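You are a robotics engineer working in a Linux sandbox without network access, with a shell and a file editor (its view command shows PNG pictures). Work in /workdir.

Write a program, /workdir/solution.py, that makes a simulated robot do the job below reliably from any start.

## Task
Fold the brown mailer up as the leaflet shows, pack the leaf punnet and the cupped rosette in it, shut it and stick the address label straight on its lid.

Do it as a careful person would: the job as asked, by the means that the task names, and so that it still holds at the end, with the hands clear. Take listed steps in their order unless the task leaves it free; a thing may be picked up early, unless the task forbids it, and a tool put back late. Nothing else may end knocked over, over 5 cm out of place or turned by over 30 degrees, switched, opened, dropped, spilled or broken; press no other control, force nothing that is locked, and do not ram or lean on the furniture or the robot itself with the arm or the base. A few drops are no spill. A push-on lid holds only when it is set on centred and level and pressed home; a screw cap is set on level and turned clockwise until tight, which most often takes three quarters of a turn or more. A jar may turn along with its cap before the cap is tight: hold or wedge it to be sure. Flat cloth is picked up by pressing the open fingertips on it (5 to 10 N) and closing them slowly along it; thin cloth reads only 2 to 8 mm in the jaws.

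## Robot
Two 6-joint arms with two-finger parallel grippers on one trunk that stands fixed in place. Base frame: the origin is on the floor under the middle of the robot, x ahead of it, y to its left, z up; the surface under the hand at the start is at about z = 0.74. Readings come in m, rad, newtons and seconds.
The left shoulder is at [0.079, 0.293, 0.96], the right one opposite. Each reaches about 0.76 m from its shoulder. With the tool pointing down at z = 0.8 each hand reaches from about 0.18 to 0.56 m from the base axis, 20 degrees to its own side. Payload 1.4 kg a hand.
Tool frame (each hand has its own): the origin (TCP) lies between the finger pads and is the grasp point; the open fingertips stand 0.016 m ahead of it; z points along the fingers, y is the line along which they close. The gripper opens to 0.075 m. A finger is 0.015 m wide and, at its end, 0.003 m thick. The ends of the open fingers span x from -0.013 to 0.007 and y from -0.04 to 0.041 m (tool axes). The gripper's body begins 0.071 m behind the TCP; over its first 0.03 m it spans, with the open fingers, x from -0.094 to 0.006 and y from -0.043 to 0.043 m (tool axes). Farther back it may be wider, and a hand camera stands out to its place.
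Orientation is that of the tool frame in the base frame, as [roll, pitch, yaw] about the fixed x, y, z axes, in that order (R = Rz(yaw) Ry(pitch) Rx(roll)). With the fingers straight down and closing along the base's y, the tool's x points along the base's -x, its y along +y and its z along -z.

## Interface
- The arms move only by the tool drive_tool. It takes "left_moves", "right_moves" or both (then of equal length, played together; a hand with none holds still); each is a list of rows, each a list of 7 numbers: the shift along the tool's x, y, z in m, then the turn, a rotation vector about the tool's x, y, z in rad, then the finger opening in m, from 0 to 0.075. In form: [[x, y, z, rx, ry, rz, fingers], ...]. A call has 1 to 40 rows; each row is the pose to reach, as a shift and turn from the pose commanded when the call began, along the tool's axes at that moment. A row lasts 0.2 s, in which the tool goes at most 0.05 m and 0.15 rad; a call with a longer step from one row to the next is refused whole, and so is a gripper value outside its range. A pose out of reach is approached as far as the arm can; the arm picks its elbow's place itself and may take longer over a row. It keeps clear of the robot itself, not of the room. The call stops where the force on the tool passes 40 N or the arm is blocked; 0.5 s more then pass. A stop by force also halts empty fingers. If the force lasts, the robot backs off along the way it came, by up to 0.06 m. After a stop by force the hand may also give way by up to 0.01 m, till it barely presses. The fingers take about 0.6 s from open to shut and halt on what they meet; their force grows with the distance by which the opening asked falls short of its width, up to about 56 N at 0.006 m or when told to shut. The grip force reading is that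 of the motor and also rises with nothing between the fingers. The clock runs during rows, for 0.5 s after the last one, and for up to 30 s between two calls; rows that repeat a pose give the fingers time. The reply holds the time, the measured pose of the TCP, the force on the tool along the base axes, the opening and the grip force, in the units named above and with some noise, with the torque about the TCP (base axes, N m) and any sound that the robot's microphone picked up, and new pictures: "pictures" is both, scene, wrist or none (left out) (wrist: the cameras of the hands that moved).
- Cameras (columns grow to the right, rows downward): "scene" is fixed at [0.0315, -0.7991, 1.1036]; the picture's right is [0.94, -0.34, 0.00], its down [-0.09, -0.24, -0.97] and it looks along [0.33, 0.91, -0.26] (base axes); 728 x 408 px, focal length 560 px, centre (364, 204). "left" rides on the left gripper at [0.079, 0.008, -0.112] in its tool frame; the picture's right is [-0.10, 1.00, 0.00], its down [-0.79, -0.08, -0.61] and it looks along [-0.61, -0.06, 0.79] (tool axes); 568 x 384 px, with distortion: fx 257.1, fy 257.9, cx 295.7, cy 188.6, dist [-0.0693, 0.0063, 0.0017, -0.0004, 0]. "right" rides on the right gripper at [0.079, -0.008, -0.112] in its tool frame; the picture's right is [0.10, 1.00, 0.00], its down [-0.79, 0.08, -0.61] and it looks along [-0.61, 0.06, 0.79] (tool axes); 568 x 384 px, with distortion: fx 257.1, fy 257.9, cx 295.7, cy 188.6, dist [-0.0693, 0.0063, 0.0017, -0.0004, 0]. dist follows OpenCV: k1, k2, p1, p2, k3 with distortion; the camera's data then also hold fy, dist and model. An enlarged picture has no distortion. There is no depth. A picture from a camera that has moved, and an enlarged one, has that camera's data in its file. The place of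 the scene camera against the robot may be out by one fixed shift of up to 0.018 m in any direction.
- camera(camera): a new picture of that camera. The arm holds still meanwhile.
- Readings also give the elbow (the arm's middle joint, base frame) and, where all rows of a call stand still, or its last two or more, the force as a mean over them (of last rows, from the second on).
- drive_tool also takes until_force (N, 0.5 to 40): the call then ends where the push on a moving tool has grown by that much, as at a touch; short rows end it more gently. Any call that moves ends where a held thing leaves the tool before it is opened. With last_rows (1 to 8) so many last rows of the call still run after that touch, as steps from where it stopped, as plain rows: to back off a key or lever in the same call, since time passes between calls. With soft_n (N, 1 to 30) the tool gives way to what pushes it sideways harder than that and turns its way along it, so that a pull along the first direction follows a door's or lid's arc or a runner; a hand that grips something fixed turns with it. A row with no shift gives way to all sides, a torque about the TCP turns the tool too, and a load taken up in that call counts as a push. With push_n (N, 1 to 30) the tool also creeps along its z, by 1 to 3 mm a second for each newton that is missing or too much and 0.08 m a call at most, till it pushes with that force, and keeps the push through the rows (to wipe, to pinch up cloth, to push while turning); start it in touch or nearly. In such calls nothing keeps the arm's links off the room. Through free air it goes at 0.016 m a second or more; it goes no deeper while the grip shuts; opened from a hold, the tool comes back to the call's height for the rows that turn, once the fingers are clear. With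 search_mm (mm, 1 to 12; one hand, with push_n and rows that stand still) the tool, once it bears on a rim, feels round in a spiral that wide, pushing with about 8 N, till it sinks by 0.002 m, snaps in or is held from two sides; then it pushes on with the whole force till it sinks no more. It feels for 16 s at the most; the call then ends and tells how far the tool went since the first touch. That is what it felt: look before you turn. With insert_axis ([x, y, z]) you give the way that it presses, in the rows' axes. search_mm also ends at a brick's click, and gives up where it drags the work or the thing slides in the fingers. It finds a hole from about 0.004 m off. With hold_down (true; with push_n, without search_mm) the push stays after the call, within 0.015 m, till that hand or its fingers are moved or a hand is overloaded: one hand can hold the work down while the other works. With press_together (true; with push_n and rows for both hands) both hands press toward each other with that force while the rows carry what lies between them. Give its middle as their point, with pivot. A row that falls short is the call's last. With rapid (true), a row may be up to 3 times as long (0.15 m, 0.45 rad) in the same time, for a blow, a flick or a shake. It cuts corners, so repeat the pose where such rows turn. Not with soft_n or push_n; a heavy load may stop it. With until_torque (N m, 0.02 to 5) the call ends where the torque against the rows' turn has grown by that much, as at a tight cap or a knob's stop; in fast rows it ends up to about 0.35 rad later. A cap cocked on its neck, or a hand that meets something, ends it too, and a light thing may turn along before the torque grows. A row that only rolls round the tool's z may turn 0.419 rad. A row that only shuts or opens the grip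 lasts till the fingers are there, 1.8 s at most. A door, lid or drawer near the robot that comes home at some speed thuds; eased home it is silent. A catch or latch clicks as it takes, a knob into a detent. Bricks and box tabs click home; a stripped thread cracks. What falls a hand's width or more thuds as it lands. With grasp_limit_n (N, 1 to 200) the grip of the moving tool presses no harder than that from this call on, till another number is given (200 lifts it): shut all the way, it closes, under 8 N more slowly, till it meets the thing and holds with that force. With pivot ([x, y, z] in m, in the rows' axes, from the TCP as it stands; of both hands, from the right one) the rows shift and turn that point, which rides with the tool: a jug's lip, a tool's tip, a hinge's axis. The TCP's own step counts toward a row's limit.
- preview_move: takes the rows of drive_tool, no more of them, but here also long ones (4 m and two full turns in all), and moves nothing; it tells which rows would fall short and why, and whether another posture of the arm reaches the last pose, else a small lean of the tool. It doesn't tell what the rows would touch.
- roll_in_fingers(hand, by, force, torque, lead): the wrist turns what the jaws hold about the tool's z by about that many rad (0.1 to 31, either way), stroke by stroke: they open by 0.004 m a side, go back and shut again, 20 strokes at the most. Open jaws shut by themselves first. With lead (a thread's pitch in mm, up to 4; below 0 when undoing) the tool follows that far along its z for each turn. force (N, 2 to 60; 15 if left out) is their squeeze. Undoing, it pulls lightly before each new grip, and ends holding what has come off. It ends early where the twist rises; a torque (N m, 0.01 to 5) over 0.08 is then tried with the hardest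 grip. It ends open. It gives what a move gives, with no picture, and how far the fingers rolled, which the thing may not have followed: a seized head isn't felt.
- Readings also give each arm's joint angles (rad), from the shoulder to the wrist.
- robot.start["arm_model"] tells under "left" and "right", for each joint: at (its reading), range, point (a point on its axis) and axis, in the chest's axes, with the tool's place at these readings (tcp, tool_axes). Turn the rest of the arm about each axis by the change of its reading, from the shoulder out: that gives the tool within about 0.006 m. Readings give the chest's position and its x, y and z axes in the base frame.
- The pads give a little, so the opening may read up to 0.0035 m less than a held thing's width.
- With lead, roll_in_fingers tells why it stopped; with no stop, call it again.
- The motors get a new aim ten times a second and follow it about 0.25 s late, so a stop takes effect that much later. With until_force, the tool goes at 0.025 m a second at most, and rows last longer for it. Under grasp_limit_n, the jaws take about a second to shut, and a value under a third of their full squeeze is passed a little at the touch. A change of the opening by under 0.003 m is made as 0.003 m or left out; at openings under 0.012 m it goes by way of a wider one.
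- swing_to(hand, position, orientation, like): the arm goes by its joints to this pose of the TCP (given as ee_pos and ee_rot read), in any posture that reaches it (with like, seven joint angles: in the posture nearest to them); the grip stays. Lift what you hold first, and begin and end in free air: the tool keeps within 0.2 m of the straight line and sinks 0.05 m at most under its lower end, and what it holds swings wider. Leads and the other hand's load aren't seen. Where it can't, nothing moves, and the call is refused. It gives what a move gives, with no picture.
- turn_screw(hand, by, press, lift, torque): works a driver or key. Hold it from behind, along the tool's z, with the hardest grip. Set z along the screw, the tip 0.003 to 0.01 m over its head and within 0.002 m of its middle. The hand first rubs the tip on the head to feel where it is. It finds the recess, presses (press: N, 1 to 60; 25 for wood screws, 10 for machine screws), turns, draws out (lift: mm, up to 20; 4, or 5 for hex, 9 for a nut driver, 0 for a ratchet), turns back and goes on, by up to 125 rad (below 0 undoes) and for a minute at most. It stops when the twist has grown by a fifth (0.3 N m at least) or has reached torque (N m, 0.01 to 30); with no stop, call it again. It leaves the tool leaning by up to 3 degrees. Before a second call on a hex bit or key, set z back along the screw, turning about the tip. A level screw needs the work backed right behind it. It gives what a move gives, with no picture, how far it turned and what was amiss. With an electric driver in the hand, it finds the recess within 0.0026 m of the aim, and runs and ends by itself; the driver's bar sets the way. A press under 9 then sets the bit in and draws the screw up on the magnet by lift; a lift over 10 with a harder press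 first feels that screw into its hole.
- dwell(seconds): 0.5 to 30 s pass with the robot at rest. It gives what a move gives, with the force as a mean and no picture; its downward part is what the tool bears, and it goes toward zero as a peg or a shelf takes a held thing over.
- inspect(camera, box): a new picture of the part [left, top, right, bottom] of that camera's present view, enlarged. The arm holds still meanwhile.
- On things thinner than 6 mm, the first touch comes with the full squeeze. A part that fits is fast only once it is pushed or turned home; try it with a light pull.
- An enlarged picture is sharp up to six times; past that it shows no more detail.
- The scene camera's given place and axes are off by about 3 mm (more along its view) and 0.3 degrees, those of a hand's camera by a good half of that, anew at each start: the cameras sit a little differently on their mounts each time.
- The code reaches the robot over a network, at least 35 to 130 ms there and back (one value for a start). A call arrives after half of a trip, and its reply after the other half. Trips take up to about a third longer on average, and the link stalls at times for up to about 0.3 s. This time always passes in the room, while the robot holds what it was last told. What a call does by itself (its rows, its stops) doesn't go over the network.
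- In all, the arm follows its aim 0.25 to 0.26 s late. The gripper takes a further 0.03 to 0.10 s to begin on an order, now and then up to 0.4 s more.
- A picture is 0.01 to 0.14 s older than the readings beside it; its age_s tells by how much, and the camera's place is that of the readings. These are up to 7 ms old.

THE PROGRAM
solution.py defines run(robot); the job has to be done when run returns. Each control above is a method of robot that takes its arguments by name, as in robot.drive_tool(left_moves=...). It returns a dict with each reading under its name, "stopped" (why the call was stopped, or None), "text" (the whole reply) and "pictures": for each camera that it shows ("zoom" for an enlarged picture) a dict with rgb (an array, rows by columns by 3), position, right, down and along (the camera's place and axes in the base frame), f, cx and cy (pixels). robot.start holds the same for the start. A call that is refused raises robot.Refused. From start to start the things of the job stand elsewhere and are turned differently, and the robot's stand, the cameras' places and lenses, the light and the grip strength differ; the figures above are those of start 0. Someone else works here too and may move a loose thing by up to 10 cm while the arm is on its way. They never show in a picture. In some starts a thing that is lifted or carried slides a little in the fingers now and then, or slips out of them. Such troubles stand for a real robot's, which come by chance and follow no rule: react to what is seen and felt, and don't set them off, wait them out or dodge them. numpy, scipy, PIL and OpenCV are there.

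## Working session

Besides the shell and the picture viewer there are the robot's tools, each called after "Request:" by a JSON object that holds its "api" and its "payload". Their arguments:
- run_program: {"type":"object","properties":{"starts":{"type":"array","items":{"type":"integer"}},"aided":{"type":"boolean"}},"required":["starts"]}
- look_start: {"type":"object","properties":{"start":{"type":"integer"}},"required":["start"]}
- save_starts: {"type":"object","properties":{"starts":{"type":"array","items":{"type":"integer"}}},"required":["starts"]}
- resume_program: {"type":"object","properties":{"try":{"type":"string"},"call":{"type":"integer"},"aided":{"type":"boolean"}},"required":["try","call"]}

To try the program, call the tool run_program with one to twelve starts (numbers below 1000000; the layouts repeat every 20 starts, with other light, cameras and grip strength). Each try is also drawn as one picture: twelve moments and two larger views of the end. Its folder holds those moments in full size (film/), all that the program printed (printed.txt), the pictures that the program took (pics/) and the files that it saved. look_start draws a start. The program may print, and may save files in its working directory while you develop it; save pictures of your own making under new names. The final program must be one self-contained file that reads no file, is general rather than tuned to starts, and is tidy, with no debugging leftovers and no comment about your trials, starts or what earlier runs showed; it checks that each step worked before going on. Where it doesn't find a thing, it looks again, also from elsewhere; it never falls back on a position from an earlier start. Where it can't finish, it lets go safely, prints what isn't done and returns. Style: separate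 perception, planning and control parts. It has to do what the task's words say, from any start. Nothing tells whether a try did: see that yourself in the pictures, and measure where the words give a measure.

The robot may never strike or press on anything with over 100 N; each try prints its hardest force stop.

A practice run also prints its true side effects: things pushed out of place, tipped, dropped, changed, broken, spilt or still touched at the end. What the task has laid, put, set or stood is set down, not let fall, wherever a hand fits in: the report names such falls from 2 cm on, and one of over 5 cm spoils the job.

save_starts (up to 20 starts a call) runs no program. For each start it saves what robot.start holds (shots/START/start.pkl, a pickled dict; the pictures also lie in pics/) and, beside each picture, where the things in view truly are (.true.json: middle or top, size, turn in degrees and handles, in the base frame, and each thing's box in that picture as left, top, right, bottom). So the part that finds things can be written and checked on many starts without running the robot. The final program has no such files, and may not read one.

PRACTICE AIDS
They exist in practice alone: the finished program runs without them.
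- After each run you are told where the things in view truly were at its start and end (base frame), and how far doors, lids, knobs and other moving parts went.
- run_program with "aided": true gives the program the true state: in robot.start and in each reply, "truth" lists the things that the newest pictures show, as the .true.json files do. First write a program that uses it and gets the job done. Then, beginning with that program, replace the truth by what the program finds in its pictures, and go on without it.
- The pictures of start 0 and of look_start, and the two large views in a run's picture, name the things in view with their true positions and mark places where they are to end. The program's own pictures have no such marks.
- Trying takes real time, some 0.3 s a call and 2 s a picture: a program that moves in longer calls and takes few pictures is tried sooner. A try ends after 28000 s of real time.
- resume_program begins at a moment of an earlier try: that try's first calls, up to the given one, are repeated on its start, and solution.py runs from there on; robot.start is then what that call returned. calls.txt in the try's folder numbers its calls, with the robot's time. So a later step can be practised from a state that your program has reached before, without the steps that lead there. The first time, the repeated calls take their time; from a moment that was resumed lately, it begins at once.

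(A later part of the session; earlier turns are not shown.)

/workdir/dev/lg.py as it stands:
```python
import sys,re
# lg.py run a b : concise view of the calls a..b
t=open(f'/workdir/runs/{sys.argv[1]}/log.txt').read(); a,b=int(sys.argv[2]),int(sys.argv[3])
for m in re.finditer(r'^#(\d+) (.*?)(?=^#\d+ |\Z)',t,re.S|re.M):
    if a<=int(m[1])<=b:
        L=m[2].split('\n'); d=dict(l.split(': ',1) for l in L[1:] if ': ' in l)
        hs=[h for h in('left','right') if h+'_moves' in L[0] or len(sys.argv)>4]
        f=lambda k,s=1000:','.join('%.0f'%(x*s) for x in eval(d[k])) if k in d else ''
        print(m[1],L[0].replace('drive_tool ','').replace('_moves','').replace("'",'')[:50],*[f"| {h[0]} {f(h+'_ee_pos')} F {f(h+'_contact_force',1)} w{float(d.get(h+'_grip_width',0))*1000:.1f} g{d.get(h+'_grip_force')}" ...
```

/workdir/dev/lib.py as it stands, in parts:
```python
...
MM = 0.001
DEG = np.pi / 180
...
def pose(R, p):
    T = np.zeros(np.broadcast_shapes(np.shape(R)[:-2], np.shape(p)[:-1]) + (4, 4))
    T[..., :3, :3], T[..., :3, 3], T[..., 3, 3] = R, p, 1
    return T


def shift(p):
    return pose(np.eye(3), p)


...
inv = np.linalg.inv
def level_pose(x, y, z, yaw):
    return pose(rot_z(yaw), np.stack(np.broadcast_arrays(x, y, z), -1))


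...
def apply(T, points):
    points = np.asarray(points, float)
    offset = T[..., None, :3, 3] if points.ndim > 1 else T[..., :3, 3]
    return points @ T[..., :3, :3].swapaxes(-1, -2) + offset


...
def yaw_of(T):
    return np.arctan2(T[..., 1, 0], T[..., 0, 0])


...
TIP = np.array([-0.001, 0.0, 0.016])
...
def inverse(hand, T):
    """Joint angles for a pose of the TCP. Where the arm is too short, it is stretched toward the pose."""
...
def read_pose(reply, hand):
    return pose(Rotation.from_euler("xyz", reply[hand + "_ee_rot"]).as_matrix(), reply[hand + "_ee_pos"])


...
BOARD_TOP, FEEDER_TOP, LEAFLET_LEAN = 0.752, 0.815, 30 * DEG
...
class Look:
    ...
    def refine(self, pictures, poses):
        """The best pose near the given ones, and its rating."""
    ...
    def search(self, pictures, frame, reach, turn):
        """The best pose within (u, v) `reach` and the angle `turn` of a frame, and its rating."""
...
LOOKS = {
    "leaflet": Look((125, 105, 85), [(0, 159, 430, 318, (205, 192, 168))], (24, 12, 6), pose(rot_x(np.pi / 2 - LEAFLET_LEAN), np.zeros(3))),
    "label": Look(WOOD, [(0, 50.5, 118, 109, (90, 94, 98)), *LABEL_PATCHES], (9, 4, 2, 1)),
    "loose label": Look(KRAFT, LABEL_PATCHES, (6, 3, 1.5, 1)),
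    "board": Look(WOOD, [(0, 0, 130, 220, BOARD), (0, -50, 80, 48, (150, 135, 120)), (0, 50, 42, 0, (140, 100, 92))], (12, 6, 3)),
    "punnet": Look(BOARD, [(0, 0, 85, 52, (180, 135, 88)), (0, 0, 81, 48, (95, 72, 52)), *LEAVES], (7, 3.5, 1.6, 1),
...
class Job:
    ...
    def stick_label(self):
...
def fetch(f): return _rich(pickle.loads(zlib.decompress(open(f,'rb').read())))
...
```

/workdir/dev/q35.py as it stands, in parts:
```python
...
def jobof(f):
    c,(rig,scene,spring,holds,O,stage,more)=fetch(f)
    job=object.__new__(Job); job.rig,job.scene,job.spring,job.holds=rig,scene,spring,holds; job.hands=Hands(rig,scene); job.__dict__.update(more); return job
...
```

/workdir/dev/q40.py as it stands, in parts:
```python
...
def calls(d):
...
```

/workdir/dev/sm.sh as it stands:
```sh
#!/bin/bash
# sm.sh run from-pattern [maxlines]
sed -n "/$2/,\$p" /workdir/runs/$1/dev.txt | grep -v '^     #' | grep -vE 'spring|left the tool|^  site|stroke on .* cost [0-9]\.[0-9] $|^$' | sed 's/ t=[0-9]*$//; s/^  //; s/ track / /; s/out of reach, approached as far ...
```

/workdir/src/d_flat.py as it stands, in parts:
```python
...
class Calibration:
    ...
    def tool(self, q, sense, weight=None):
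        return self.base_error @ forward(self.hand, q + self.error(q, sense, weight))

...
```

```bash
cd /workdir/dev; ls ../runs/123_start67/film; cat > /tmp/v.py <<'EOF'
from lib import *
ims=[]
for c in (715,736,880):
    n,pics,frame,reach,turn,t,O=fetch('/workdir/runs/123_start67/lk_%04d.pkz'%c); ims.append(cv2.resize(pics[0].rgb[...,::-1],(568,384)))
import glob
ims.append(cv2.resize(cv2.imread('/workdir/runs/123_start67/pics/000_scene.png'),(568,384)))
cv2.imwrite('/tmp/a.png',np.vstack([np.hstack(ims[:2]),np.hstack(ims[2:])]))
EOF
cp /tmp/v.py v1.py; python3 v1.py; ./sm.sh 123_start67 '^#878 stick_label' 30 200; python3 lg.py 123_start67 880 896 | cut -c1-130
```

```text
00_0s.png
01_65s.png
02_128s.png
03_214s.png
04_347s.png
05_574s.png
06_901s.png
07_1127s.png
08_1397s.png
09_1727s.png
10_2126s.png
11_2585s.png
#878 stick_label 
#880 look label 0.03 r=0.44 (297 -484 -105)
#899 l2 s=0.63 F=90 B=91 L=91 T=92 lw=93 rw=92 (376 -72 -0 -75.2) |    
#901 look loose label 0.01 r=0.49 (393 -84 -60)
#902 right stroke on base cost 225.3 {'joints': 3, 'right shoulder': 106}
TROUBLE the right hand has no room for its next stroke
#909 r2 s=0.60 F=90 B=91 L=91 T=92 lw=93 rw=92 (375 -72 0 -75.1) |    
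#916 r2 s=0.63 F=91 B=91 L=89 T=92 lw=93 rw=92 (375 -72 0 -75.3) |    
#931 r2 s=0.65 F=91 B=91 L=87 T=90 lw=93 rw=92 (375 -72 0 -75.3) |    
#931 knock right
#931 right stroke on back cost 19.6 {'back': 12, 'lid': 7}
#938 r2 s=0.66 F=91 B=91 L=85 T=97 lw=93 rw=92 (343 -84 0 -71.1) |    
#952 r2 s=0.66 F=91 B=91 L=87 T=89 lw=93 rw=92 (344 -91 0 -69.6) |    
#952 knock right
#959 r2 s=0.64 F=91 B=91 L=84 T=97 lw=93 rw=92 (296 -107 -0 -73.9) |    
#972 r2 s=0.63 F=90 B=91 L=86 T=90 lw=93 rw=92 (296 -107 0 -73.9) |    
#978 look loose label 0.03 r=0.03 (269 -127 -84)
#980 look loose label 0.03 r=0.04 (270 -134 -78)
#980 end real 5885
880 inspect {camera: right, box: 4}
881 {right: 24} | r 244,-486,866 F 0,-3,-0 w39.9 g0.0
882 {right: 2} | r 244,-486,869 F 1,-2,0 w39.9 g0.1
883 {right: 7} | r 262,-481,842 F -1,-1,0 w39.9 g0.1
884 {right: 2} | r 259,-477,841 F 1,-2,-1 w39.9 g0.0
885 {right: 2} | r 259,-478,842 F -0,-0,-2 w39.9 g0.1
886 {right: 2} | r 261,-480,844 F -1,-0,-1 w39.9 g0.0
887 {right: 2} | r 262,-481,843 F -1,3,0 w39.9 g0.0
888 {right: 6} | r 272,-479,826 F -1,-0,2 w39.9 g0.0
889 {right: 2} | r 272,-476,825 F -1,-1,0 w39.9 g0.1
890 {right: 2} | r 271,-478,827 F 1,-0,-2 w39.9 g0.1
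891 {right: 2} | r 271,-478,828 F 1,-1,-2 w39.9 g0.0
892 {right: 6} | r 278,-481,845 F -2,-1,7 w0.4 g59.7
893 {right: 22} | r 299,-480,929 F 1,-0,-3 w0.4 g59.9
894 {right: 24} | r 356,-100,875 F 0,-1,1 w0.0 g60.2
895 {right: 2} | r 354,-97,874 F 1,-1,2 w0.0 g60.3
896 {right: 2} | r 356,-98,876 F -0,0,-2 w0.0 g60.2
```

View /tmp/a.png

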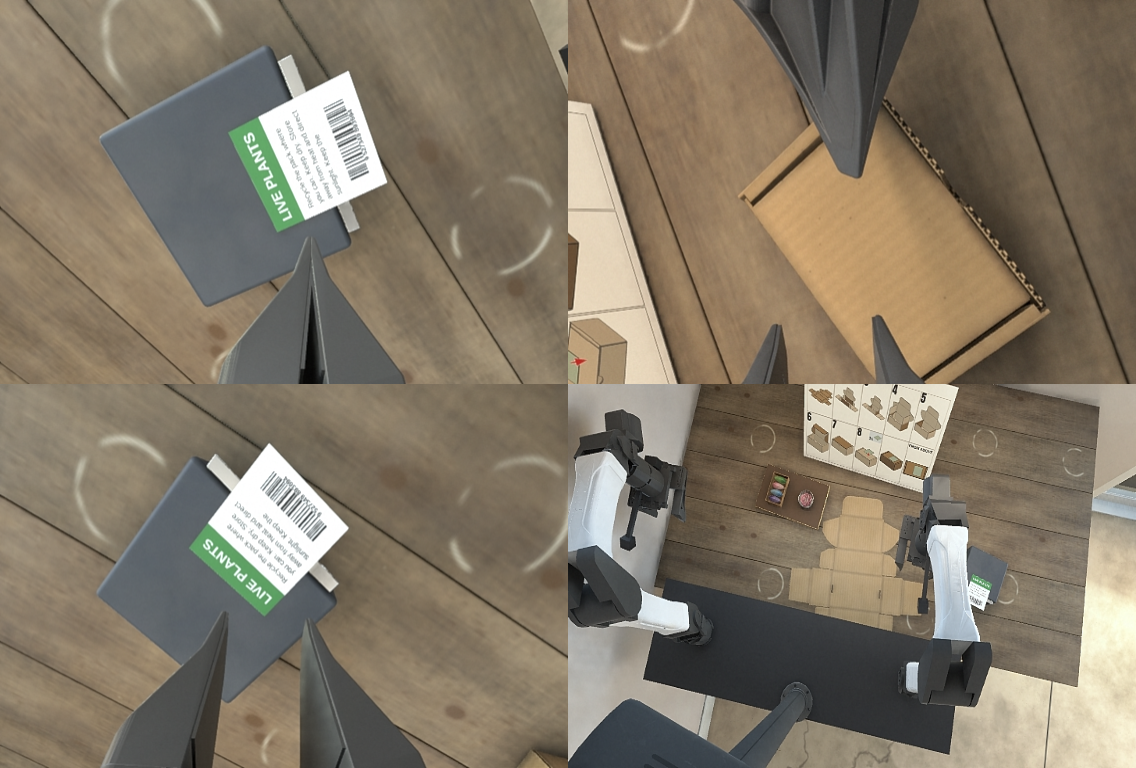

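```bash
cd /workdir/dev; cat > q46.py <<'EOF'
from lib import *
import glob
for d in sorted(glob.glob('/workdir/runs/123_start*')):
    out=[]
    for f in sorted(glob.glob(d+'/lk_*.pkz')):
        n,pics,frame,reach,turn,t,O=fetch(f)
        if n!='label' or reach[0]>0.05: continue
        for p in pics: p.depth=p.depth.astype(np.float32)
        T,r=LOOKS[n].search(pics,frame,reach,turn); eye=pics[0].pose[:3,3]; ray=(T[:3,3]-eye)/(T[2,3]-eye[2])
        R=[LOOKS[n].refine(pics,(shift(ray*dz*MM)@T)[None])[1] for dz in range(-20,21,2)]
        out.append('%s(%.0f %.0f) dz%+d %.2f/%.2f'%(f[-8:-4],*T[:2,3]*1000,-20+2*np.argmax(R),max(R),r))
    print(d[-2:],*out[:4],flush=True)
EOF
timeout 500 python3 q46.py; grep -n "FEEDER_TOP\|LABEL_SIZE" ../src/*.py | head; cat ../src/b_scene.py
```

```text
60 0065(338 -346) dz+2 0.54/0.52 0681(337 -345) dz+2 0.51/0.50
61 0063(411 -428) dz+2 0.46/0.45 0740(411 -428) dz+2 0.43/0.42
62 0065(485 -246) dz+2 0.53/0.50
63 0068(467 -359) dz+2 0.42/0.41 0699(466 -358) dz+2 0.51/0.48
64 0065(342 -487) dz+2 0.52/0.48
65 0064(359 -379) dz+4 0.40/0.38 0819(357 -380) dz+2 0.47/0.44
66 0064(341 -382) dz+2 0.48/0.48 0900(340 -383) dz+0 0.48/0.48
67 0069(297 -485) dz+2 0.49/0.45 0715(296 -484) dz+2 0.48/0.44 0757(297 -484) dz+2 0.47/0.45 0798(297 -484) dz+2 0.48/0.45
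68 0065(365 -315) dz+0 0.48/0.48
69 0062(316 -347) dz+4 0.38/0.36
70 0065(412 -342) dz+2 0.51/0.49
71 0072(372 -175) dz+2 0.52/0.48
../src/b_scene.py:7:BOARD_TOP, FEEDER_TOP, LEAFLET_LEAN = 0.752, 0.815, 30 * DEG
../src/b_scene.py:8:LABEL_SIZE = np.array([62, 72]) * MM
../src/b_scene.py:12:    "label": (np.eye(4), cuboid(*LABEL_SIZE, 0.002)),
../src/j_label.py:31:    free = LABEL_SIZE[1] / 2 / MM - v
../src/l_eye.py:145:            frame = level_pose(x, y, FEEDER_TOP if name == "label" else BOARD_TOP, -np.pi / 2)


# ======================================================================
# The things round the mailer
# ======================================================================

BOARD_TOP, FEEDER_TOP, LEAFLET_LEAN = 0.752, 0.815, 30 * DEG
LABEL_SIZE = np.array([62, 72]) * MM
SHAPES = {
    "leaflet": (pose(rot_x(-LEAFLET_LEAN), np.zeros(3)) @ shift([0, 0.05, 0.16]), cuboid(0.44, 0.1, 0.32)),
    "feeder": (shift([0, 0.047, -0.038]), cuboid(0.12, 0.118, 0.075)),
    "label": (np.eye(4), cuboid(*LABEL_SIZE, 0.002)),
    "board": (shift([0, 0, -0.006]), cuboid(0.13, 0.22, 0.012)),
    "punnet": (shift([0, 0, 0.0085]), cuboid(0.085, 0.052, 0.017)),
    "rosette": (shift([0, 0, 0.0115]), cuboid(0.048, 0.048, 0.023))}
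EVERYTHING = [*SHAPES, "far side"]
UNEXPLORED = {"table top": (shift([0.5, 0, TABLE_TOP]), cuboid(2, 2, 0.17)),
              "far side": (level_pose(0.53, 0, TABLE_TOP, -np.pi / 2) @ SHAPES["leaflet"][0], cuboid(2, 0.1, 0.32))}


class Scene:
    """Where the mailer and the other things are, as far as is known; what is packed has its pose in the mailer's frame."""

    def __init__(self):
        self.mailer = Mailer(level_pose(0.32, 0, TABLE_TOP + CARD / 2, -np.pi / 2))
        self.places, self.packed = {}, {}
        self.unexplored = set(UNEXPLORED)

    def things(self, without=()):
        """The obstacles besides the mailer, and where there may be some that have not been seen yet."""
        places = ({"feeder": self.places["label"]} if "label" in self.places else {}) | self.places
        found = {name: (T @ SHAPES[name][0], SHAPES[name][1]) for name, T in places.items()}
        found |= {name: UNEXPLORED[name] for name in self.unexplored}
        return {name: block for name, block in found.items() if name not in without}

    def in_box(self, T):
        return (np.abs((inv(self.mailer.pose) @ T)[:2, 3]) < [0.06, 0.035]).all()

    def level_at(self, T):
        """The height of what lies under a pose: the mailer's floor, the board or the table."""
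        if self.in_box(T):
            return TABLE_TOP + CARD
        on_board = "board" not in self.places or (np.abs((inv(self.places["board"]) @ T)[:2, 3]) < [0.07, 0.115]).all()
        return BOARD_TOP if on_board else TABLE_TOP
```

```bash
cd /workdir/dev; cat > q47.py <<'EOF'
exec(open('/workdir/dev/q40.py').read().split("if __name__=='__main__':\n for run")[0])
for d in sorted(glob.glob('/workdir/runs/123_start*')+glob.glob('/workdir/runs/117_start*')):
    t=open(d+'/dev.txt').read(); C=calls(d)
    for m in re.finditer(r'#(\d+) stick_label.*?\n  #(\d+) look label \S+ \S+ \((\S+) (\S+) (\S+)\)',t):
        job=jobof(d+'/ck_%04d.pkz'%int(m[1])); arm=job.rig['right']; L=level_pose(int(m[3])*MM,int(m[4])*MM,FEEDER_TOP,int(m[5])*DEG)
        ks=[k for k in range(int(m[2]),int(m[2])+60) if k in C and 0.038<C[k][1].get('right_grip_width',0)<0.042]
        k=ks[0]
        while k+1 in ks: k+=1
        P=[inv(L)@arm.calibration.tool(inverse('right',read_pose(C[j][1],'right')),0) for j in(k,k+1)]
        z=P[0][:3,2]
        print(d[-2:],k,'tip',(apply(P[0],TIP)*1000).round(),'lean %.0f skew %.0f'%(np.arccos(-z[2])/DEG,np.arctan2(-z[0],z[1])/DEG),'x',P[0][0,0].round(1),'shut moved',((apply(P[1],TIP)-apply(P[0],TIP))*1000).round(),'w',C[k+1][1]['right_grip_width'],'g',C[k+1][1]['right_grip_force'],'q',inverse('right',read_pose(C[k][1],'right')).round(1),(job.rig['right'].calibration.values[:6]/DEG).round(1) if k==726 else '')
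EOF
python3 q47.py
```

```text
41 830 tip [  1. -23.  -0.] lean 45 skew -5 x 1.0 shut moved [-1. 11.  9.] w 0.0003 g 54.0 q [-0.1  0.2  2.7 -0.6  1.8 -1.4] 
42 734 tip [  4. -22.  -0.] lean 55 skew -1 x 1.0 shut moved [0. 2. 8.] w 0.0003 g 57.6 q [ 0.5  0.6  2.2 -0.2  2.4 -0.9] 
45 709 tip [  2. -23.   1.] lean 45 skew 20 x -0.9 shut moved [ 5.  9. 13.] w 0.0003 g 50.9 q [-0.8  0.1  2.7 -0.2  0.9  0.7] 
46 832 tip [  1. -23.   0.] lean 50 skew -15 x 1.0 shut moved [-0.  5. 10.] w 0.0002 g 52.6 q [ 0.3  0.1  2.8 -0.3  2.3 -0.7] 
49 914 tip [ -1. -23.   0.] lean 40 skew -5 x 1.0 shut moved [-1.  5.  9.] w 0.0003 g 59.2 q [ 0.4 -0.   2.8 -0.   2.1 -0.7] 
50 803 tip [ -2. -23.   0.] lean 40 skew 0 x 1.0 shut moved [ 1.  4. 11.] w 0.0002 g 57.0 q [ 0.   0.1  2.7 -0.4  1.6 -1.5] 
51 900 tip [  1. -22.  -0.] lean 55 skew 0 x 1.0 shut moved [-1.  1.  8.] w 0.0003 g 55.1 q [ 0.9  0.5  2.3  0.2  2.5 -0.3] 
52 764 tip [  1. -24.  -0.] lean 45 skew 9 x -1.0 shut moved [ 2.  3. 11.] w 0.0003 g 55.9 q [-0.9  0.3  2.4  0.3  0.8  0.2] 
56 724 tip [ -1. -24.  -0.] lean 40 skew 6 x -1.0 shut moved [-1.  4. 12.] w 0.0001 g 49.8 q [-0.9  0.2  2.5  0.1  0.9  0.5] 
60 690 tip [  1. -22.   2.] lean 35 skew 15 x -1.0 shut moved [ 5.  9. 13.] w 0.0001 g 56.3 q [-0.6 -0.1  2.7  0.   1.1  0.8] 
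61 746 tip [  1. -24.  -1.] lean 45 skew -5 x 1.0 shut moved [-0.  9. 11.] w 0.0003 g 54.4 q [-0.1  0.2  2.7 -0.6  1.8 -1.4] 
63 707 tip [  2. -22.   1.] lean 50 skew 0 x 1.0 shut moved [-1.  2.  8.] w 0.0003 g 54.5 q [ 0.1  0.3  2.7 -0.7  1.7 -1.4] 
65 829 tip [ -0. -22.  -0.] lean 45 skew 20 x -0.9 shut moved [ 1.  8. 12.] w 0.0003 g 50.8 q [-0.7  0.1  2.7 -0.2  0.9  0.7] 
66 911 tip [  1. -24.  -0.] lean 50 skew -15 x 1.0 shut moved [ 0.  7. 11.] w 0.0004 g 52.4 q [ 0.3  0.1  2.8 -0.3  2.3 -0.7] 
67 726 tip [ -1. -22.   1.] lean 35 skew 30 x -0.9 shut moved [-2. -3.  1.] w 0.0 g 46.3 q [-1.1  0.2  2.3  0.4  1.   0.2] [-1.6  0.1  0.1  1.7  0.4  2.9]
67 768 tip [ -2. -23.   0.] lean 35 skew 30 x -0.9 shut moved [ 1. -5. -3.] w 0.0 g 45.7 q [-1.1  0.2  2.4  0.4  1.   0.2] 
67 807 tip [ -2. -23.  -1.] lean 35 skew 30 x -0.9 shut moved [-3. -8. -5.] w 0.0 g 45.9 q [-1.1  0.2  2.4  0.4  1.   0.2] 
67 849 tip [  0. -23.   1.] lean 35 skew 30 x -0.9 shut moved [ 1. -4.  1.] w 0.0 g 45.4 q [-1.1  0.2  2.4  0.4  1.   0.2] 
67 891 tip [  1. -23.   1.] lean 35 skew 29 x -0.9 shut moved [ 2.  8. 18.] w 0.0004 g 59.7 q [-1.1  0.2  2.4  0.4  1.   0.2] 
```

```bash
cd /workdir/dev; grep -E "look (board|rosette|punnet|leaflet)|site|bring|^#" ../runs/123_start67/dev.txt | head -64 | cut -c1-70 | tr '\n' ';' | sed 's/  */ /g'; cat ../runs/123_start67/printed.txt | tail -5 | cut -c1-300; cat > q48.py <<'EOF'
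from lib import *
import glob
for d in sorted(glob.glob('/workdir/runs/123_start*')+glob.glob('/workdir/runs/117_start*')):
    for f in sorted(glob.glob(d+'/lk_*.pkz')):
        n,pics,frame,reach,turn,t,O=fetch(f)
        if n!='loose label' or reach[0]>0.02: continue
        for p in pics: p.depth=p.depth.astype(np.float32)
        T,r=LOOKS[n].search(pics,frame,reach,turn); e=inv(frame)@T
        if r>0.17: print(d[-2:],'%.2f'%r,(e[:2,3]*1000).round(1),'%.1f'%(yaw_of(e)/DEG))
EOF
python3 q48.py
```

```text
 #53 look leaflet 0.35 r=0.69 (581 -91 -96); #55 look rosette 0.27 r=0.08 (493 184 -8); #57 look rosette 0.01 r=0.04 (488 184 -178); #59 look rosette 0.27 r=0.32 (467 84 -138); #61 look rosette 0.01 r=0.54 (467 83 -80); #63 look punnet 0.27 r=0.19 (481 183 172); #65 look punnet 0.01 r=0.45 (480 183 172); #71 look board 0.06 r=0.21 (476 134 172);#71 scoop t=203; site (290 200 -75) 123.4; site (290 -120 -90) 7.7;#115 sweep t=342; site (340 -160 -80) 17.5; site (328 -120 -90) 18.1;#159 set_back t=476;#181 fold_sides t=530; site (315 -180 -95) 13.1; site (390 -200 -85) 11.5; site (328 -160 -85) 10.5; site (378 -100 -70) 10.6;#184 set_ear right back t=539; site (328 -160 -85) 10.5; #184 bring left (328 -160 -85);#219 set_ear right front t=655;#232 lift_flap right t=698; site (378 20 -75) 60.4; #232 bring left (378 20 -75);#266 roll right t=795; site (378 80 -80) 63.6; site (440 -100 -100) 54.4;#322 set_ear left back t=952; site (315 -200 -100) 16.3; #322 bring right (315 -200 -100);#361 set_ear left front t=1079;#378 lift_flap left t=1127; site (403 -200 -85) 11.0; #378 bring right (403 -200 -85);#401 roll left t=1199;#401 straighten_lid left t=1199;#460 pack t=1340; site (403 -80 -95) 223.6; site (378 -80 -80) 87.6; #460 bring right (378 -80 -80);#479 put_in rosette t=1415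; #481 look rosette 0.03 r=0.01 (493 54 74); #483 look rosette 0.27 r=0.46 (487 143 -108); #485 look rosette 0.01 r=0.54 (487 142 -36); site (403 -60 -95) 324.8; site (378 -80 -80) 208.3; #494 look rosette 0.01 r=0.44 (487 142 -19); #529 look rosette 0.03 r=0.50 (371 -50 124);#529 put_in punnet t=1550; #532 look punnet 0.03 r=0.05 (516 217 172); #534 look punnet 0.27 r=0.24 (522 235 159); #536 look punnet 0.01 r=0.44 (522 237 159); #542 look punnet 0.01 r=0.39 (521 237 159); #577 look punnet 0.03 r=0.37 (384 -113 -169);#580 set_wing left t=1662;#611 set_wing right t=1731;#640 bend_flap t=1809;#672 tuck_flap t=1884;#713 stick_label t=1981;#755 stick_label t=2072;#796 stick_label t=2161;the label: the label is not in the jaws; looking again
the label: the label is not in the jaws; looking again
the label: the label is not in the jaws; looking again
the label: the right hand has no room for its next stroke; looking again
FAILED in sticking the label on Trouble('the label does not lie straight on the lid')
41 0.45 [ 0.1 -2.9] -0.5
42 0.41 [-4.9  0.7] 2.4
45 0.46 [-6.3 -5.6] 4.3
46 0.49 [1.4 2.1] -3.2
49 0.42 [ 1.9 -4.4] -1.9
50 0.43 [0.3 0.2] 1.8
51 0.49 [-2.2 -1.6] 0.5
52 0.44 [ 0.5 -0.3] 3.8
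56 0.48 [2.6 2.8] 2.2
60 0.52 [-9.8  3.6] 14.3
61 0.47 [-0.  -3.2] -0.6
63 0.51 [-2.9 -4.1] 0.1
65 0.46 [-3.8 -1.2] 5.3
66 0.48 [0.7 1.5] -1.8
67 0.49 [-9.7  8.5] 18.5
```

View /workdir/runs/123_start67/film.png

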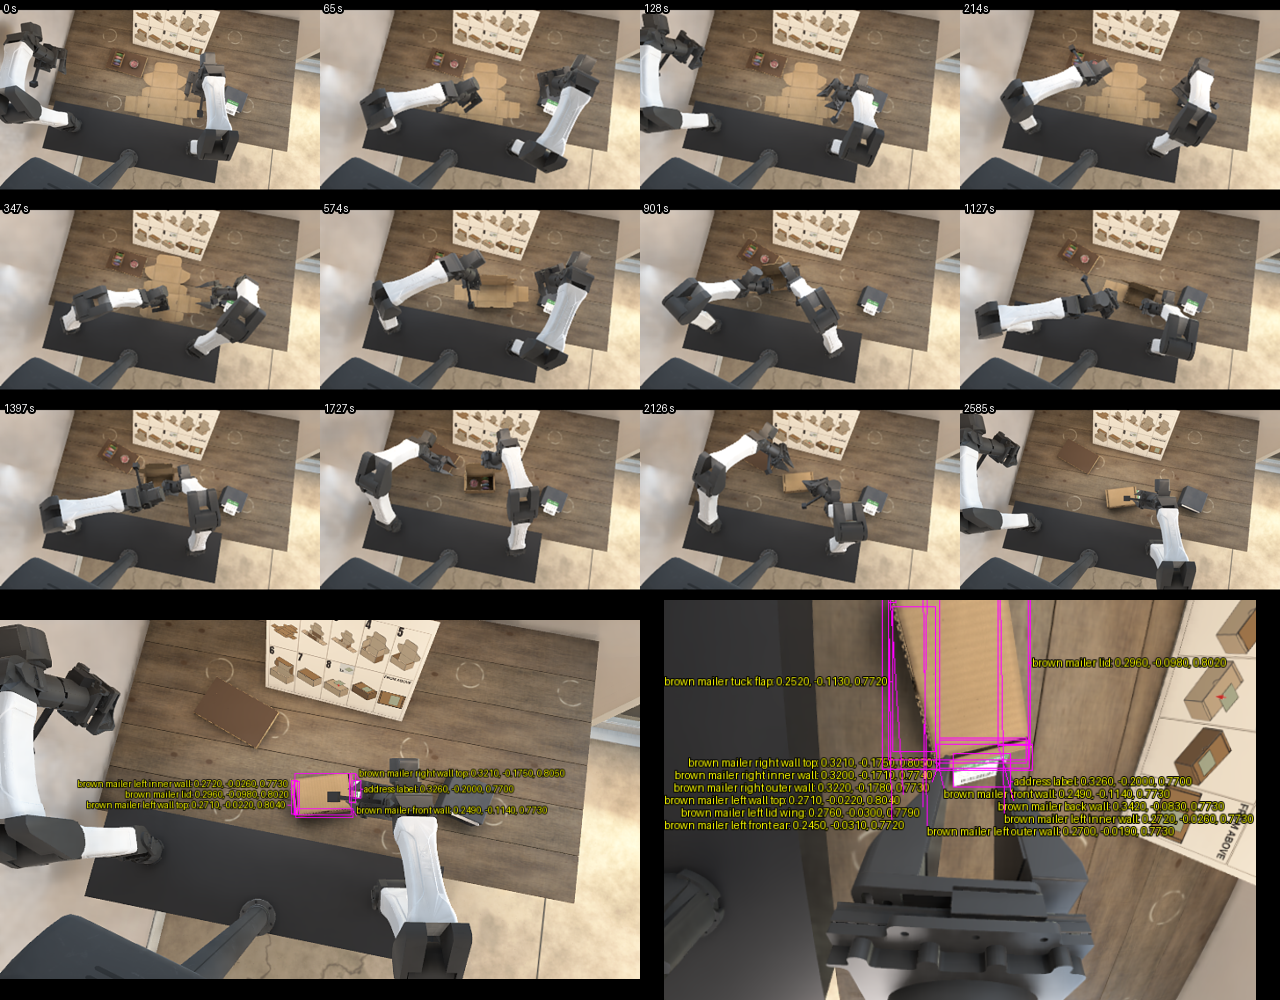

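```bash
cd /workdir/dev; cat ../src/e_plan.py; sed -n 176,279p ../src/e_stroke.py; sed -n '/^#219/,/^#322/p' ../runs/123_start67/dev.txt | cut -c1-170
```

```text
# ======================================================================
# Planning: free ways for the arms
# ======================================================================

class Room:
    """What one arm has to keep clear of."""

    def __init__(self, hand, boxes, other_arm, opening):
        self.hand, self.other_arm, self.opening = hand, other_arm, opening
        self.blocks = Blocks(boxes)

    def gaps(self, q):
        balls = arm_balls(self.hand, q, self.opening)
        return np.append(self.blocks.gaps(balls[:-5]), gap_between(balls, self.other_arm) - 0.03)

    def way(self, start, goal):
        """Joint angles from start to goal with free straight stretches between them, roomy ones if there are any."""
        way = self._search(start, goal, 0.024, 700) or self._search(start, goal, 0.014, 4000)
        if not way:
            raise Trouble(f"the {self.hand} arm finds no free way")
        return way

    def _search(self, start, goal, room, attempts):
        near = [(q, np.minimum(self.gaps(q) - 0.002, room)) for q in (start, goal)]

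        def free(q):
            need = np.minimum(*(least + 0.06 * np.abs(q - end).max() for end, least in near))
            return (self.gaps(q) >= np.minimum(need, room)).all()

        def joined(a, b):
            count = int(np.abs(b - a).max() / 0.035) + 1
            return all(free(a + (b - a) * k / count) for k in sorted(range(1, count + 1), key=lambda k: -(k & -k)))

        if joined(start, goal):
            return [goal]
        random = np.random.default_rng(0)
        trees = [[(start, None)], [(goal, None)]]
        for attempt in range(attempts):
            grown, other = trees[attempt % 2], trees[1 - attempt % 2]
            aim = start + (goal - start) * random.uniform() + random.normal(size=6) * (0.25 + attempt / 3000)
            aim = np.clip(aim, JOINT_LOW + 0.1, JOINT_HIGH - 0.1)
            parent = min(grown, key=lambda node: np.linalg.norm(node[0] - aim))
            q = parent[0] + (aim - parent[0]) * min(1, 0.4 / np.linalg.norm(aim - parent[0]))
            if joined(parent[0], q):
                grown.append((q, parent))
                meeting = min(other, key=lambda node: np.linalg.norm(node[0] - q))
                if joined(q, meeting[0]):
                    halves = [lineage(grown[-1]), lineage(meeting)][::1 - 2 * (attempt % 2)]
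                    return straightened(halves[0][::-1] + halves[1], joined)
        return []


def lineage(node):
    return [] if node is None else [node[0]] + lineage(node[1])


def straightened(way, joined):
    """The way without its start and without the corners that can be cut."""
    kept, at = [], 0
    while at < len(way) - 1:
        at = next(k for k in range(len(way) - 1, at, -1) if k == at + 1 or joined(way[at], way[k]))
        kept.append(way[at])
    return kept


def swept(strokes):
    return np.vstack([NO_ARM, *(stroke.swept() for stroke in strokes)])


# ======================================================================
# Planning: where the mailer should lie for the next strokes, and how to drag it there
# ======================================================================

SITES = level_pose(*grid(np.arange(0.29, 0.445, 0.0125), np.arange(-0.2, 0.201, 0.02), TABLE_TOP + CARD / 2,
                         np.arange(-115, -64, 5) * DEG))
DRAG_FORCE, HOLD_FORCE = 13, 20
UPRIGHT = orientation_grid(14, 12, 36 * DEG)


def crowding(mailer, moves, things, every=7):
    """The cost of the mailer's nearness to the things, after each of the moves. Brushing the leaflet does no harm."""
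    gaps = things.gaps(moved_balls(moves, np.pad(borders(mailer)[0, ::every], ((0, 0), (0, 1)))))
    return sum(shortage(gap, 10 * MM, 12 * MM) if name == "leaflet" else shortage(gap, 14 * MM, 5 * MM) + 40 * (gap < MM)
               for name, gap in zip(things.names, gaps))


def total_cost(strokes, things):
    """The cost of strokes, and of the room that the mailer takes up meanwhile."""
    crowded = max(crowding(key.mailer, np.eye(4)[None], things, 2)[0] for stroke in strokes for _, key in stroke.corners)
    return sum(stroke.cost for stroke in strokes) + crowded


def rough_cost(strokes, moves, judges, every):
    """The cost of strokes after each of the moves, were the tool's turn against the mailer left as it is."""
    total = 0
    for stroke in strokes:
        judge = judges[stroke.hand]
        costs = [judge.cost(moves @ T, key.span(), {}, key.strain()) + crowding(key.mailer, moves, judge.things) / 3
                 for T, key in stroke.corners[::-every]]
        total += 2 * np.mean(costs, axis=0) + 0.5 * np.max(costs, axis=0)
    return total


def apart(sites, site):
    """How unlike some sites are to another: 1 for a shift of 25 mm, or a turn of 8 degrees."""
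    return np.hypot(np.linalg.norm(sites[:, :2, 3] - site[:2, 3], axis=1) / 0.025, wrap(yaw_of(sites) - yaw_of(site)) / (8 * DEG))


def way_to(mailer, site, things):
    """The sites by which the mailer gets to the given one, round a corner if need be, and the cost of that way."""
    here = mailer.site()
    start, end = (np.array([*T[:3, 3], yaw_of(T)]) for T in (here, site))
    xs, ys, _, yaws = np.linspace(start, end, 3).T
    corners = np.column_stack(grid(xs, [*ys, ys.min() - 0.04, ys.max() + 0.04], end[2], yaws))
    stages = np.concatenate([np.linspace(start, corners, 7), np.linspace(corners, end, 7)[1:]])
    crowded = crowding(mailer, level_pose(*stages.reshape(-1, 4).T) @ inv(here), things, 3).reshape(len(stages), -1)
    corners = level_pose(*corners.T)
    legs = np.array([apart(corners, here), apart(corners, site)])
    longer = legs.sum(0) - apart(site[None], here)
    brushing = (np.maximum(crowded[1:] - max(crowded[-1, 0], 2), 0).reshape(2, 6, -1).mean(1) * legs).sum(0)
    cost = 2 * np.maximum(crowded.max(0) - max(crowded[0, 0], crowded[-1, 0], 2), 0) + 0.3 * brushing + 0.5 * longer
    best = cost.argmin()
    return [corners[best], site][int(longer[best] < 0.01):], cost[best]


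def choose_site(mailer, plan, usual, judges):
    """The site at which the strokes that `plan` makes for a mailer are easiest, and what they cost there."""
    here, things = mailer.site(), judges["left"].things
    toll = 0.15 * apart(SITES, here) + (apart(SITES, usual) / 5) ** 2
    among, best, found = np.arange(len(SITES)), usual, {}
    for _ in range(3):
        strokes = plan(mailer.placed(best), without=EVERYTHING)
        for every, kept in ((4, 160), (1, 60)):
            guess = toll[among] + rough_cost(strokes, SITES[among] @ inv(best), judges, every)
            among = among[np.argsort(guess)[:kept]]
        for _ in range(4):
            if len(among):
                k, site = among[0], SITES[among[0]]
                toll[k] += way_to(mailer, site, things)[1]
                found[k] = total_cost(plan(mailer.placed(site)), things)
                among = among[apart(SITES[among], site) > 1]
        k = min(found, key=lambda k: found[k] + toll[k])
        best, among = SITES[k], np.setdiff1d(np.flatnonzero(apart(SITES, SITES[k]) < 3.5), list(found))
    return best, found[k]


def drag_holds(mailer, goal, judges):
    """For each hand, a pose in the mailer's frame at which its fingertip can press and take the blank, or the shut box, to the goal."""
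    stages = [mailer.toward(mailer.placed(goal), t) for t in (0, 0.5, 1)]
    options = {}
    for hand in HANDS:
        spots = ([(45, 0)] + [(115, 0), (180, 0)] * int(mailer.degrees(hand + " outer") < 4)
                 + [(45, 80), (45, 160)] * int(mailer.degrees("back") < 4))
        w = LID_TOP if mailer.degrees("lid") > 80 else CARD / 2 / MM
        holds = np.concatenate([tip_pose(UPRIGHT, np.array([SIDE[hand] * u, v, w]) * MM) for u, v in spots])
        cost = sum(judges[hand].cost(stage.pose @ holds, 0, stage.boxes(), -DRAG_FORCE * Z)
                   + shortage(apply(stage.pose @ holds, TIP)[:, 0], 0.28, 0.01) for stage in stages)
        best = np.argsort(cost.reshape(len(spots), -1))[:, :3] + len(UPRIGHT) * np.arange(len(spots))[:, None]
        options[hand] = [(holds[k], cost[k], [arm_balls(hand, inverse(hand, stage.pose @ holds[k]), 0) for stage in stages])
                         for k in best.ravel()]

    def pair_cost(pair):
        (A, cost_a, balls_a), (B, cost_b, balls_b) = pair
        gap = min(map(gap_between, balls_a, balls_b))
        return cost_a + cost_b + shortage(gap, 0.04, 0.004) + shortage(np.linalg.norm(A[:3, 3] - B[:3, 3]), 0.22, 0.05)

    pair = min(itertools.product(*options.values()), key=pair_cost)
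#219 set_ear right front t=655
  #219 right stroke on right front ear cost 6.5 
  #232 track r2 s=0.50 F=89 B=85 L=7 rfe=96 rbe=94 (327 -148 0 -83.4) |    
  spring right front ear top 150 rest 95.6 share 0.675
#232 lift_flap right t=698
  site (378 20 -75) 60.4
  #232 bring left (378 20 -75)
  #238 track l2 s=0.55 F=50 B=84 L=6 rfe=96 rbe=94 (348 -145 0 -89.2) |    
  #238 left stroke on base cost 2.4 
  #252 track r2 s=0.49 F=90 B=80 L=6 rfe=95 rbe=94 (372 30 0 -73.6) |    
  #253 right stroke on right inner cost 2.2 
  #266 track r2 s=0.44 F=90 B=79 L=6 ro=32 rfe=95 rbe=94 (371 32 0 -73.3) |    
#266 roll right t=795
  site (378 80 -80) 63.6
  #266 right stroke on back cost 11.5 
  #280 track r2 s=0.48 F=90 B=85 L=9 ro=31 rfe=95 rbe=94 (371 33 -0 -73.7) |    
  site (440 -100 -100) 54.4
  #280 right stroke on right inner cost 3.8 
  !! 293 stopped in row 5 (right hand): the held thing left the tool; the commanded pose is now the measured one []
  !! 296 stopped in row 1 (left hand): the force on the tool passed its limit at 40 N (the readings are from after the stop); the commanded pose is now the measured one [
  flat w8.4 moved 1.1 calls 1
  flat w8.7 moved 0.1 calls 1
  ~~ 306 heard: click
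  #310 right stroke on base cost 0.8 
  #322 track r5 s=0.49 F=90 B=89 L=9 lw=-28 (372 33 -0 -73.7) |    
#322 set_ear left back t=952
```

```bash
cd /workdir; wc -l src/*.py; cat src/j_label.py
```

```text
   185 src/a_geom.py
   120 src/b_body.py
    97 src/b_box.py
    44 src/b_scene.py
    90 src/c_cam.py
   197 src/d_flat.py
    95 src/d_things.py
   202 src/d_track.py
    65 src/e_plan.py
   282 src/e_stroke.py
   258 src/f_ctl.py
   270 src/g_folds.py
    41 src/h_goods.py
   154 src/i_lid.py
    47 src/j_label.py
   186 src/k_hands.py
   203 src/l_eye.py
   645 src/m_job.py
  3181 total

# ======================================================================
# Planning: the label. Its frame has u to the right and v toward its heading, like the mailer's.
# ======================================================================

LABEL_PINCH, LABEL_PLACE = -23, 25


def label_grips():
    """Poses of the TCP that pinch the label's overhanging end, in its frame; how it is then held; how awkward each is."""
    skew, lean, roll = grid(np.arange(-30, 31, 5), np.arange(35, 61, 5), (0, 180))

    def grips(leans):
        return tip_pose(rot_z(skew * DEG) @ rot_x(leans * DEG) @ rot_z(roll * DEG) @ DOWN, [0, LABEL_PINCH * MM, 0])

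    return grips(lean), inv(grips(90)), (skew / 12) ** 2 + ((lean - 58) / 12) ** 2


def choose_label_grip(label, mailers, judge):
    """The best pose for taking the label and laying it on one of these mailers, how it is then held, and the cost."""
    grips, helds, cost = label_grips()
    cost = cost + sum(judge.cost(label @ grips @ shift(-back * Z), 0.04, {}) for back in (0, 0.05))
    cost += np.min([sum(judge.cost(np.concatenate([lay_label(mailer, held)[k].poses() for held in helds]), 0, {}) for k in (0, -1))
                    for mailer in mailers], axis=0)
    return label @ grips[cost.argmin()], helds[cost.argmin()], cost.min()


def lay_label(mailer, held):
    """Set the label's head on the lid and roll it down; `held` is its pose in the tool frame."""
    u, v, _ = apply(inv(held), TIP) / MM
    free = LABEL_SIZE[1] / 2 / MM - v

    def key(slope, back, w, **options):
        return Key(mailer, "base", (LABEL_PLACE + u, v + free - back, LID_TOP + w), ways=rot_x(-slope * DEG) @ held[:3, :3].T, **options)

    slope = 33
    run, rise = free * np.cos(slope * DEG), free * np.sin(slope * DEG)
    return [key(slope, run, rise + 25), key(slope, run, rise + 7, settle=True), key(slope, run, rise - 1, rows=3, stop=True),
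            key(slope, np.sqrt(free ** 2 - 18 ** 2), 18, rows=5), key(slope, free - 1, 6, rows=5, stop=True)]


def dab(mailer, u, v, force, ways=ANY_WAY):
    """Press a fingertip on a point of the label."""
    def key(w, push=0, **options):
        return Key(mailer, "base", (LABEL_PLACE + u, v, LID_TOP + w), (0, 0, -push), ways=ways, **options)

    return [key(12), key(1, rows=2), key(0, force, rows=2), key(0, force, rows=3), key(1, rows=2), key(12)]
```

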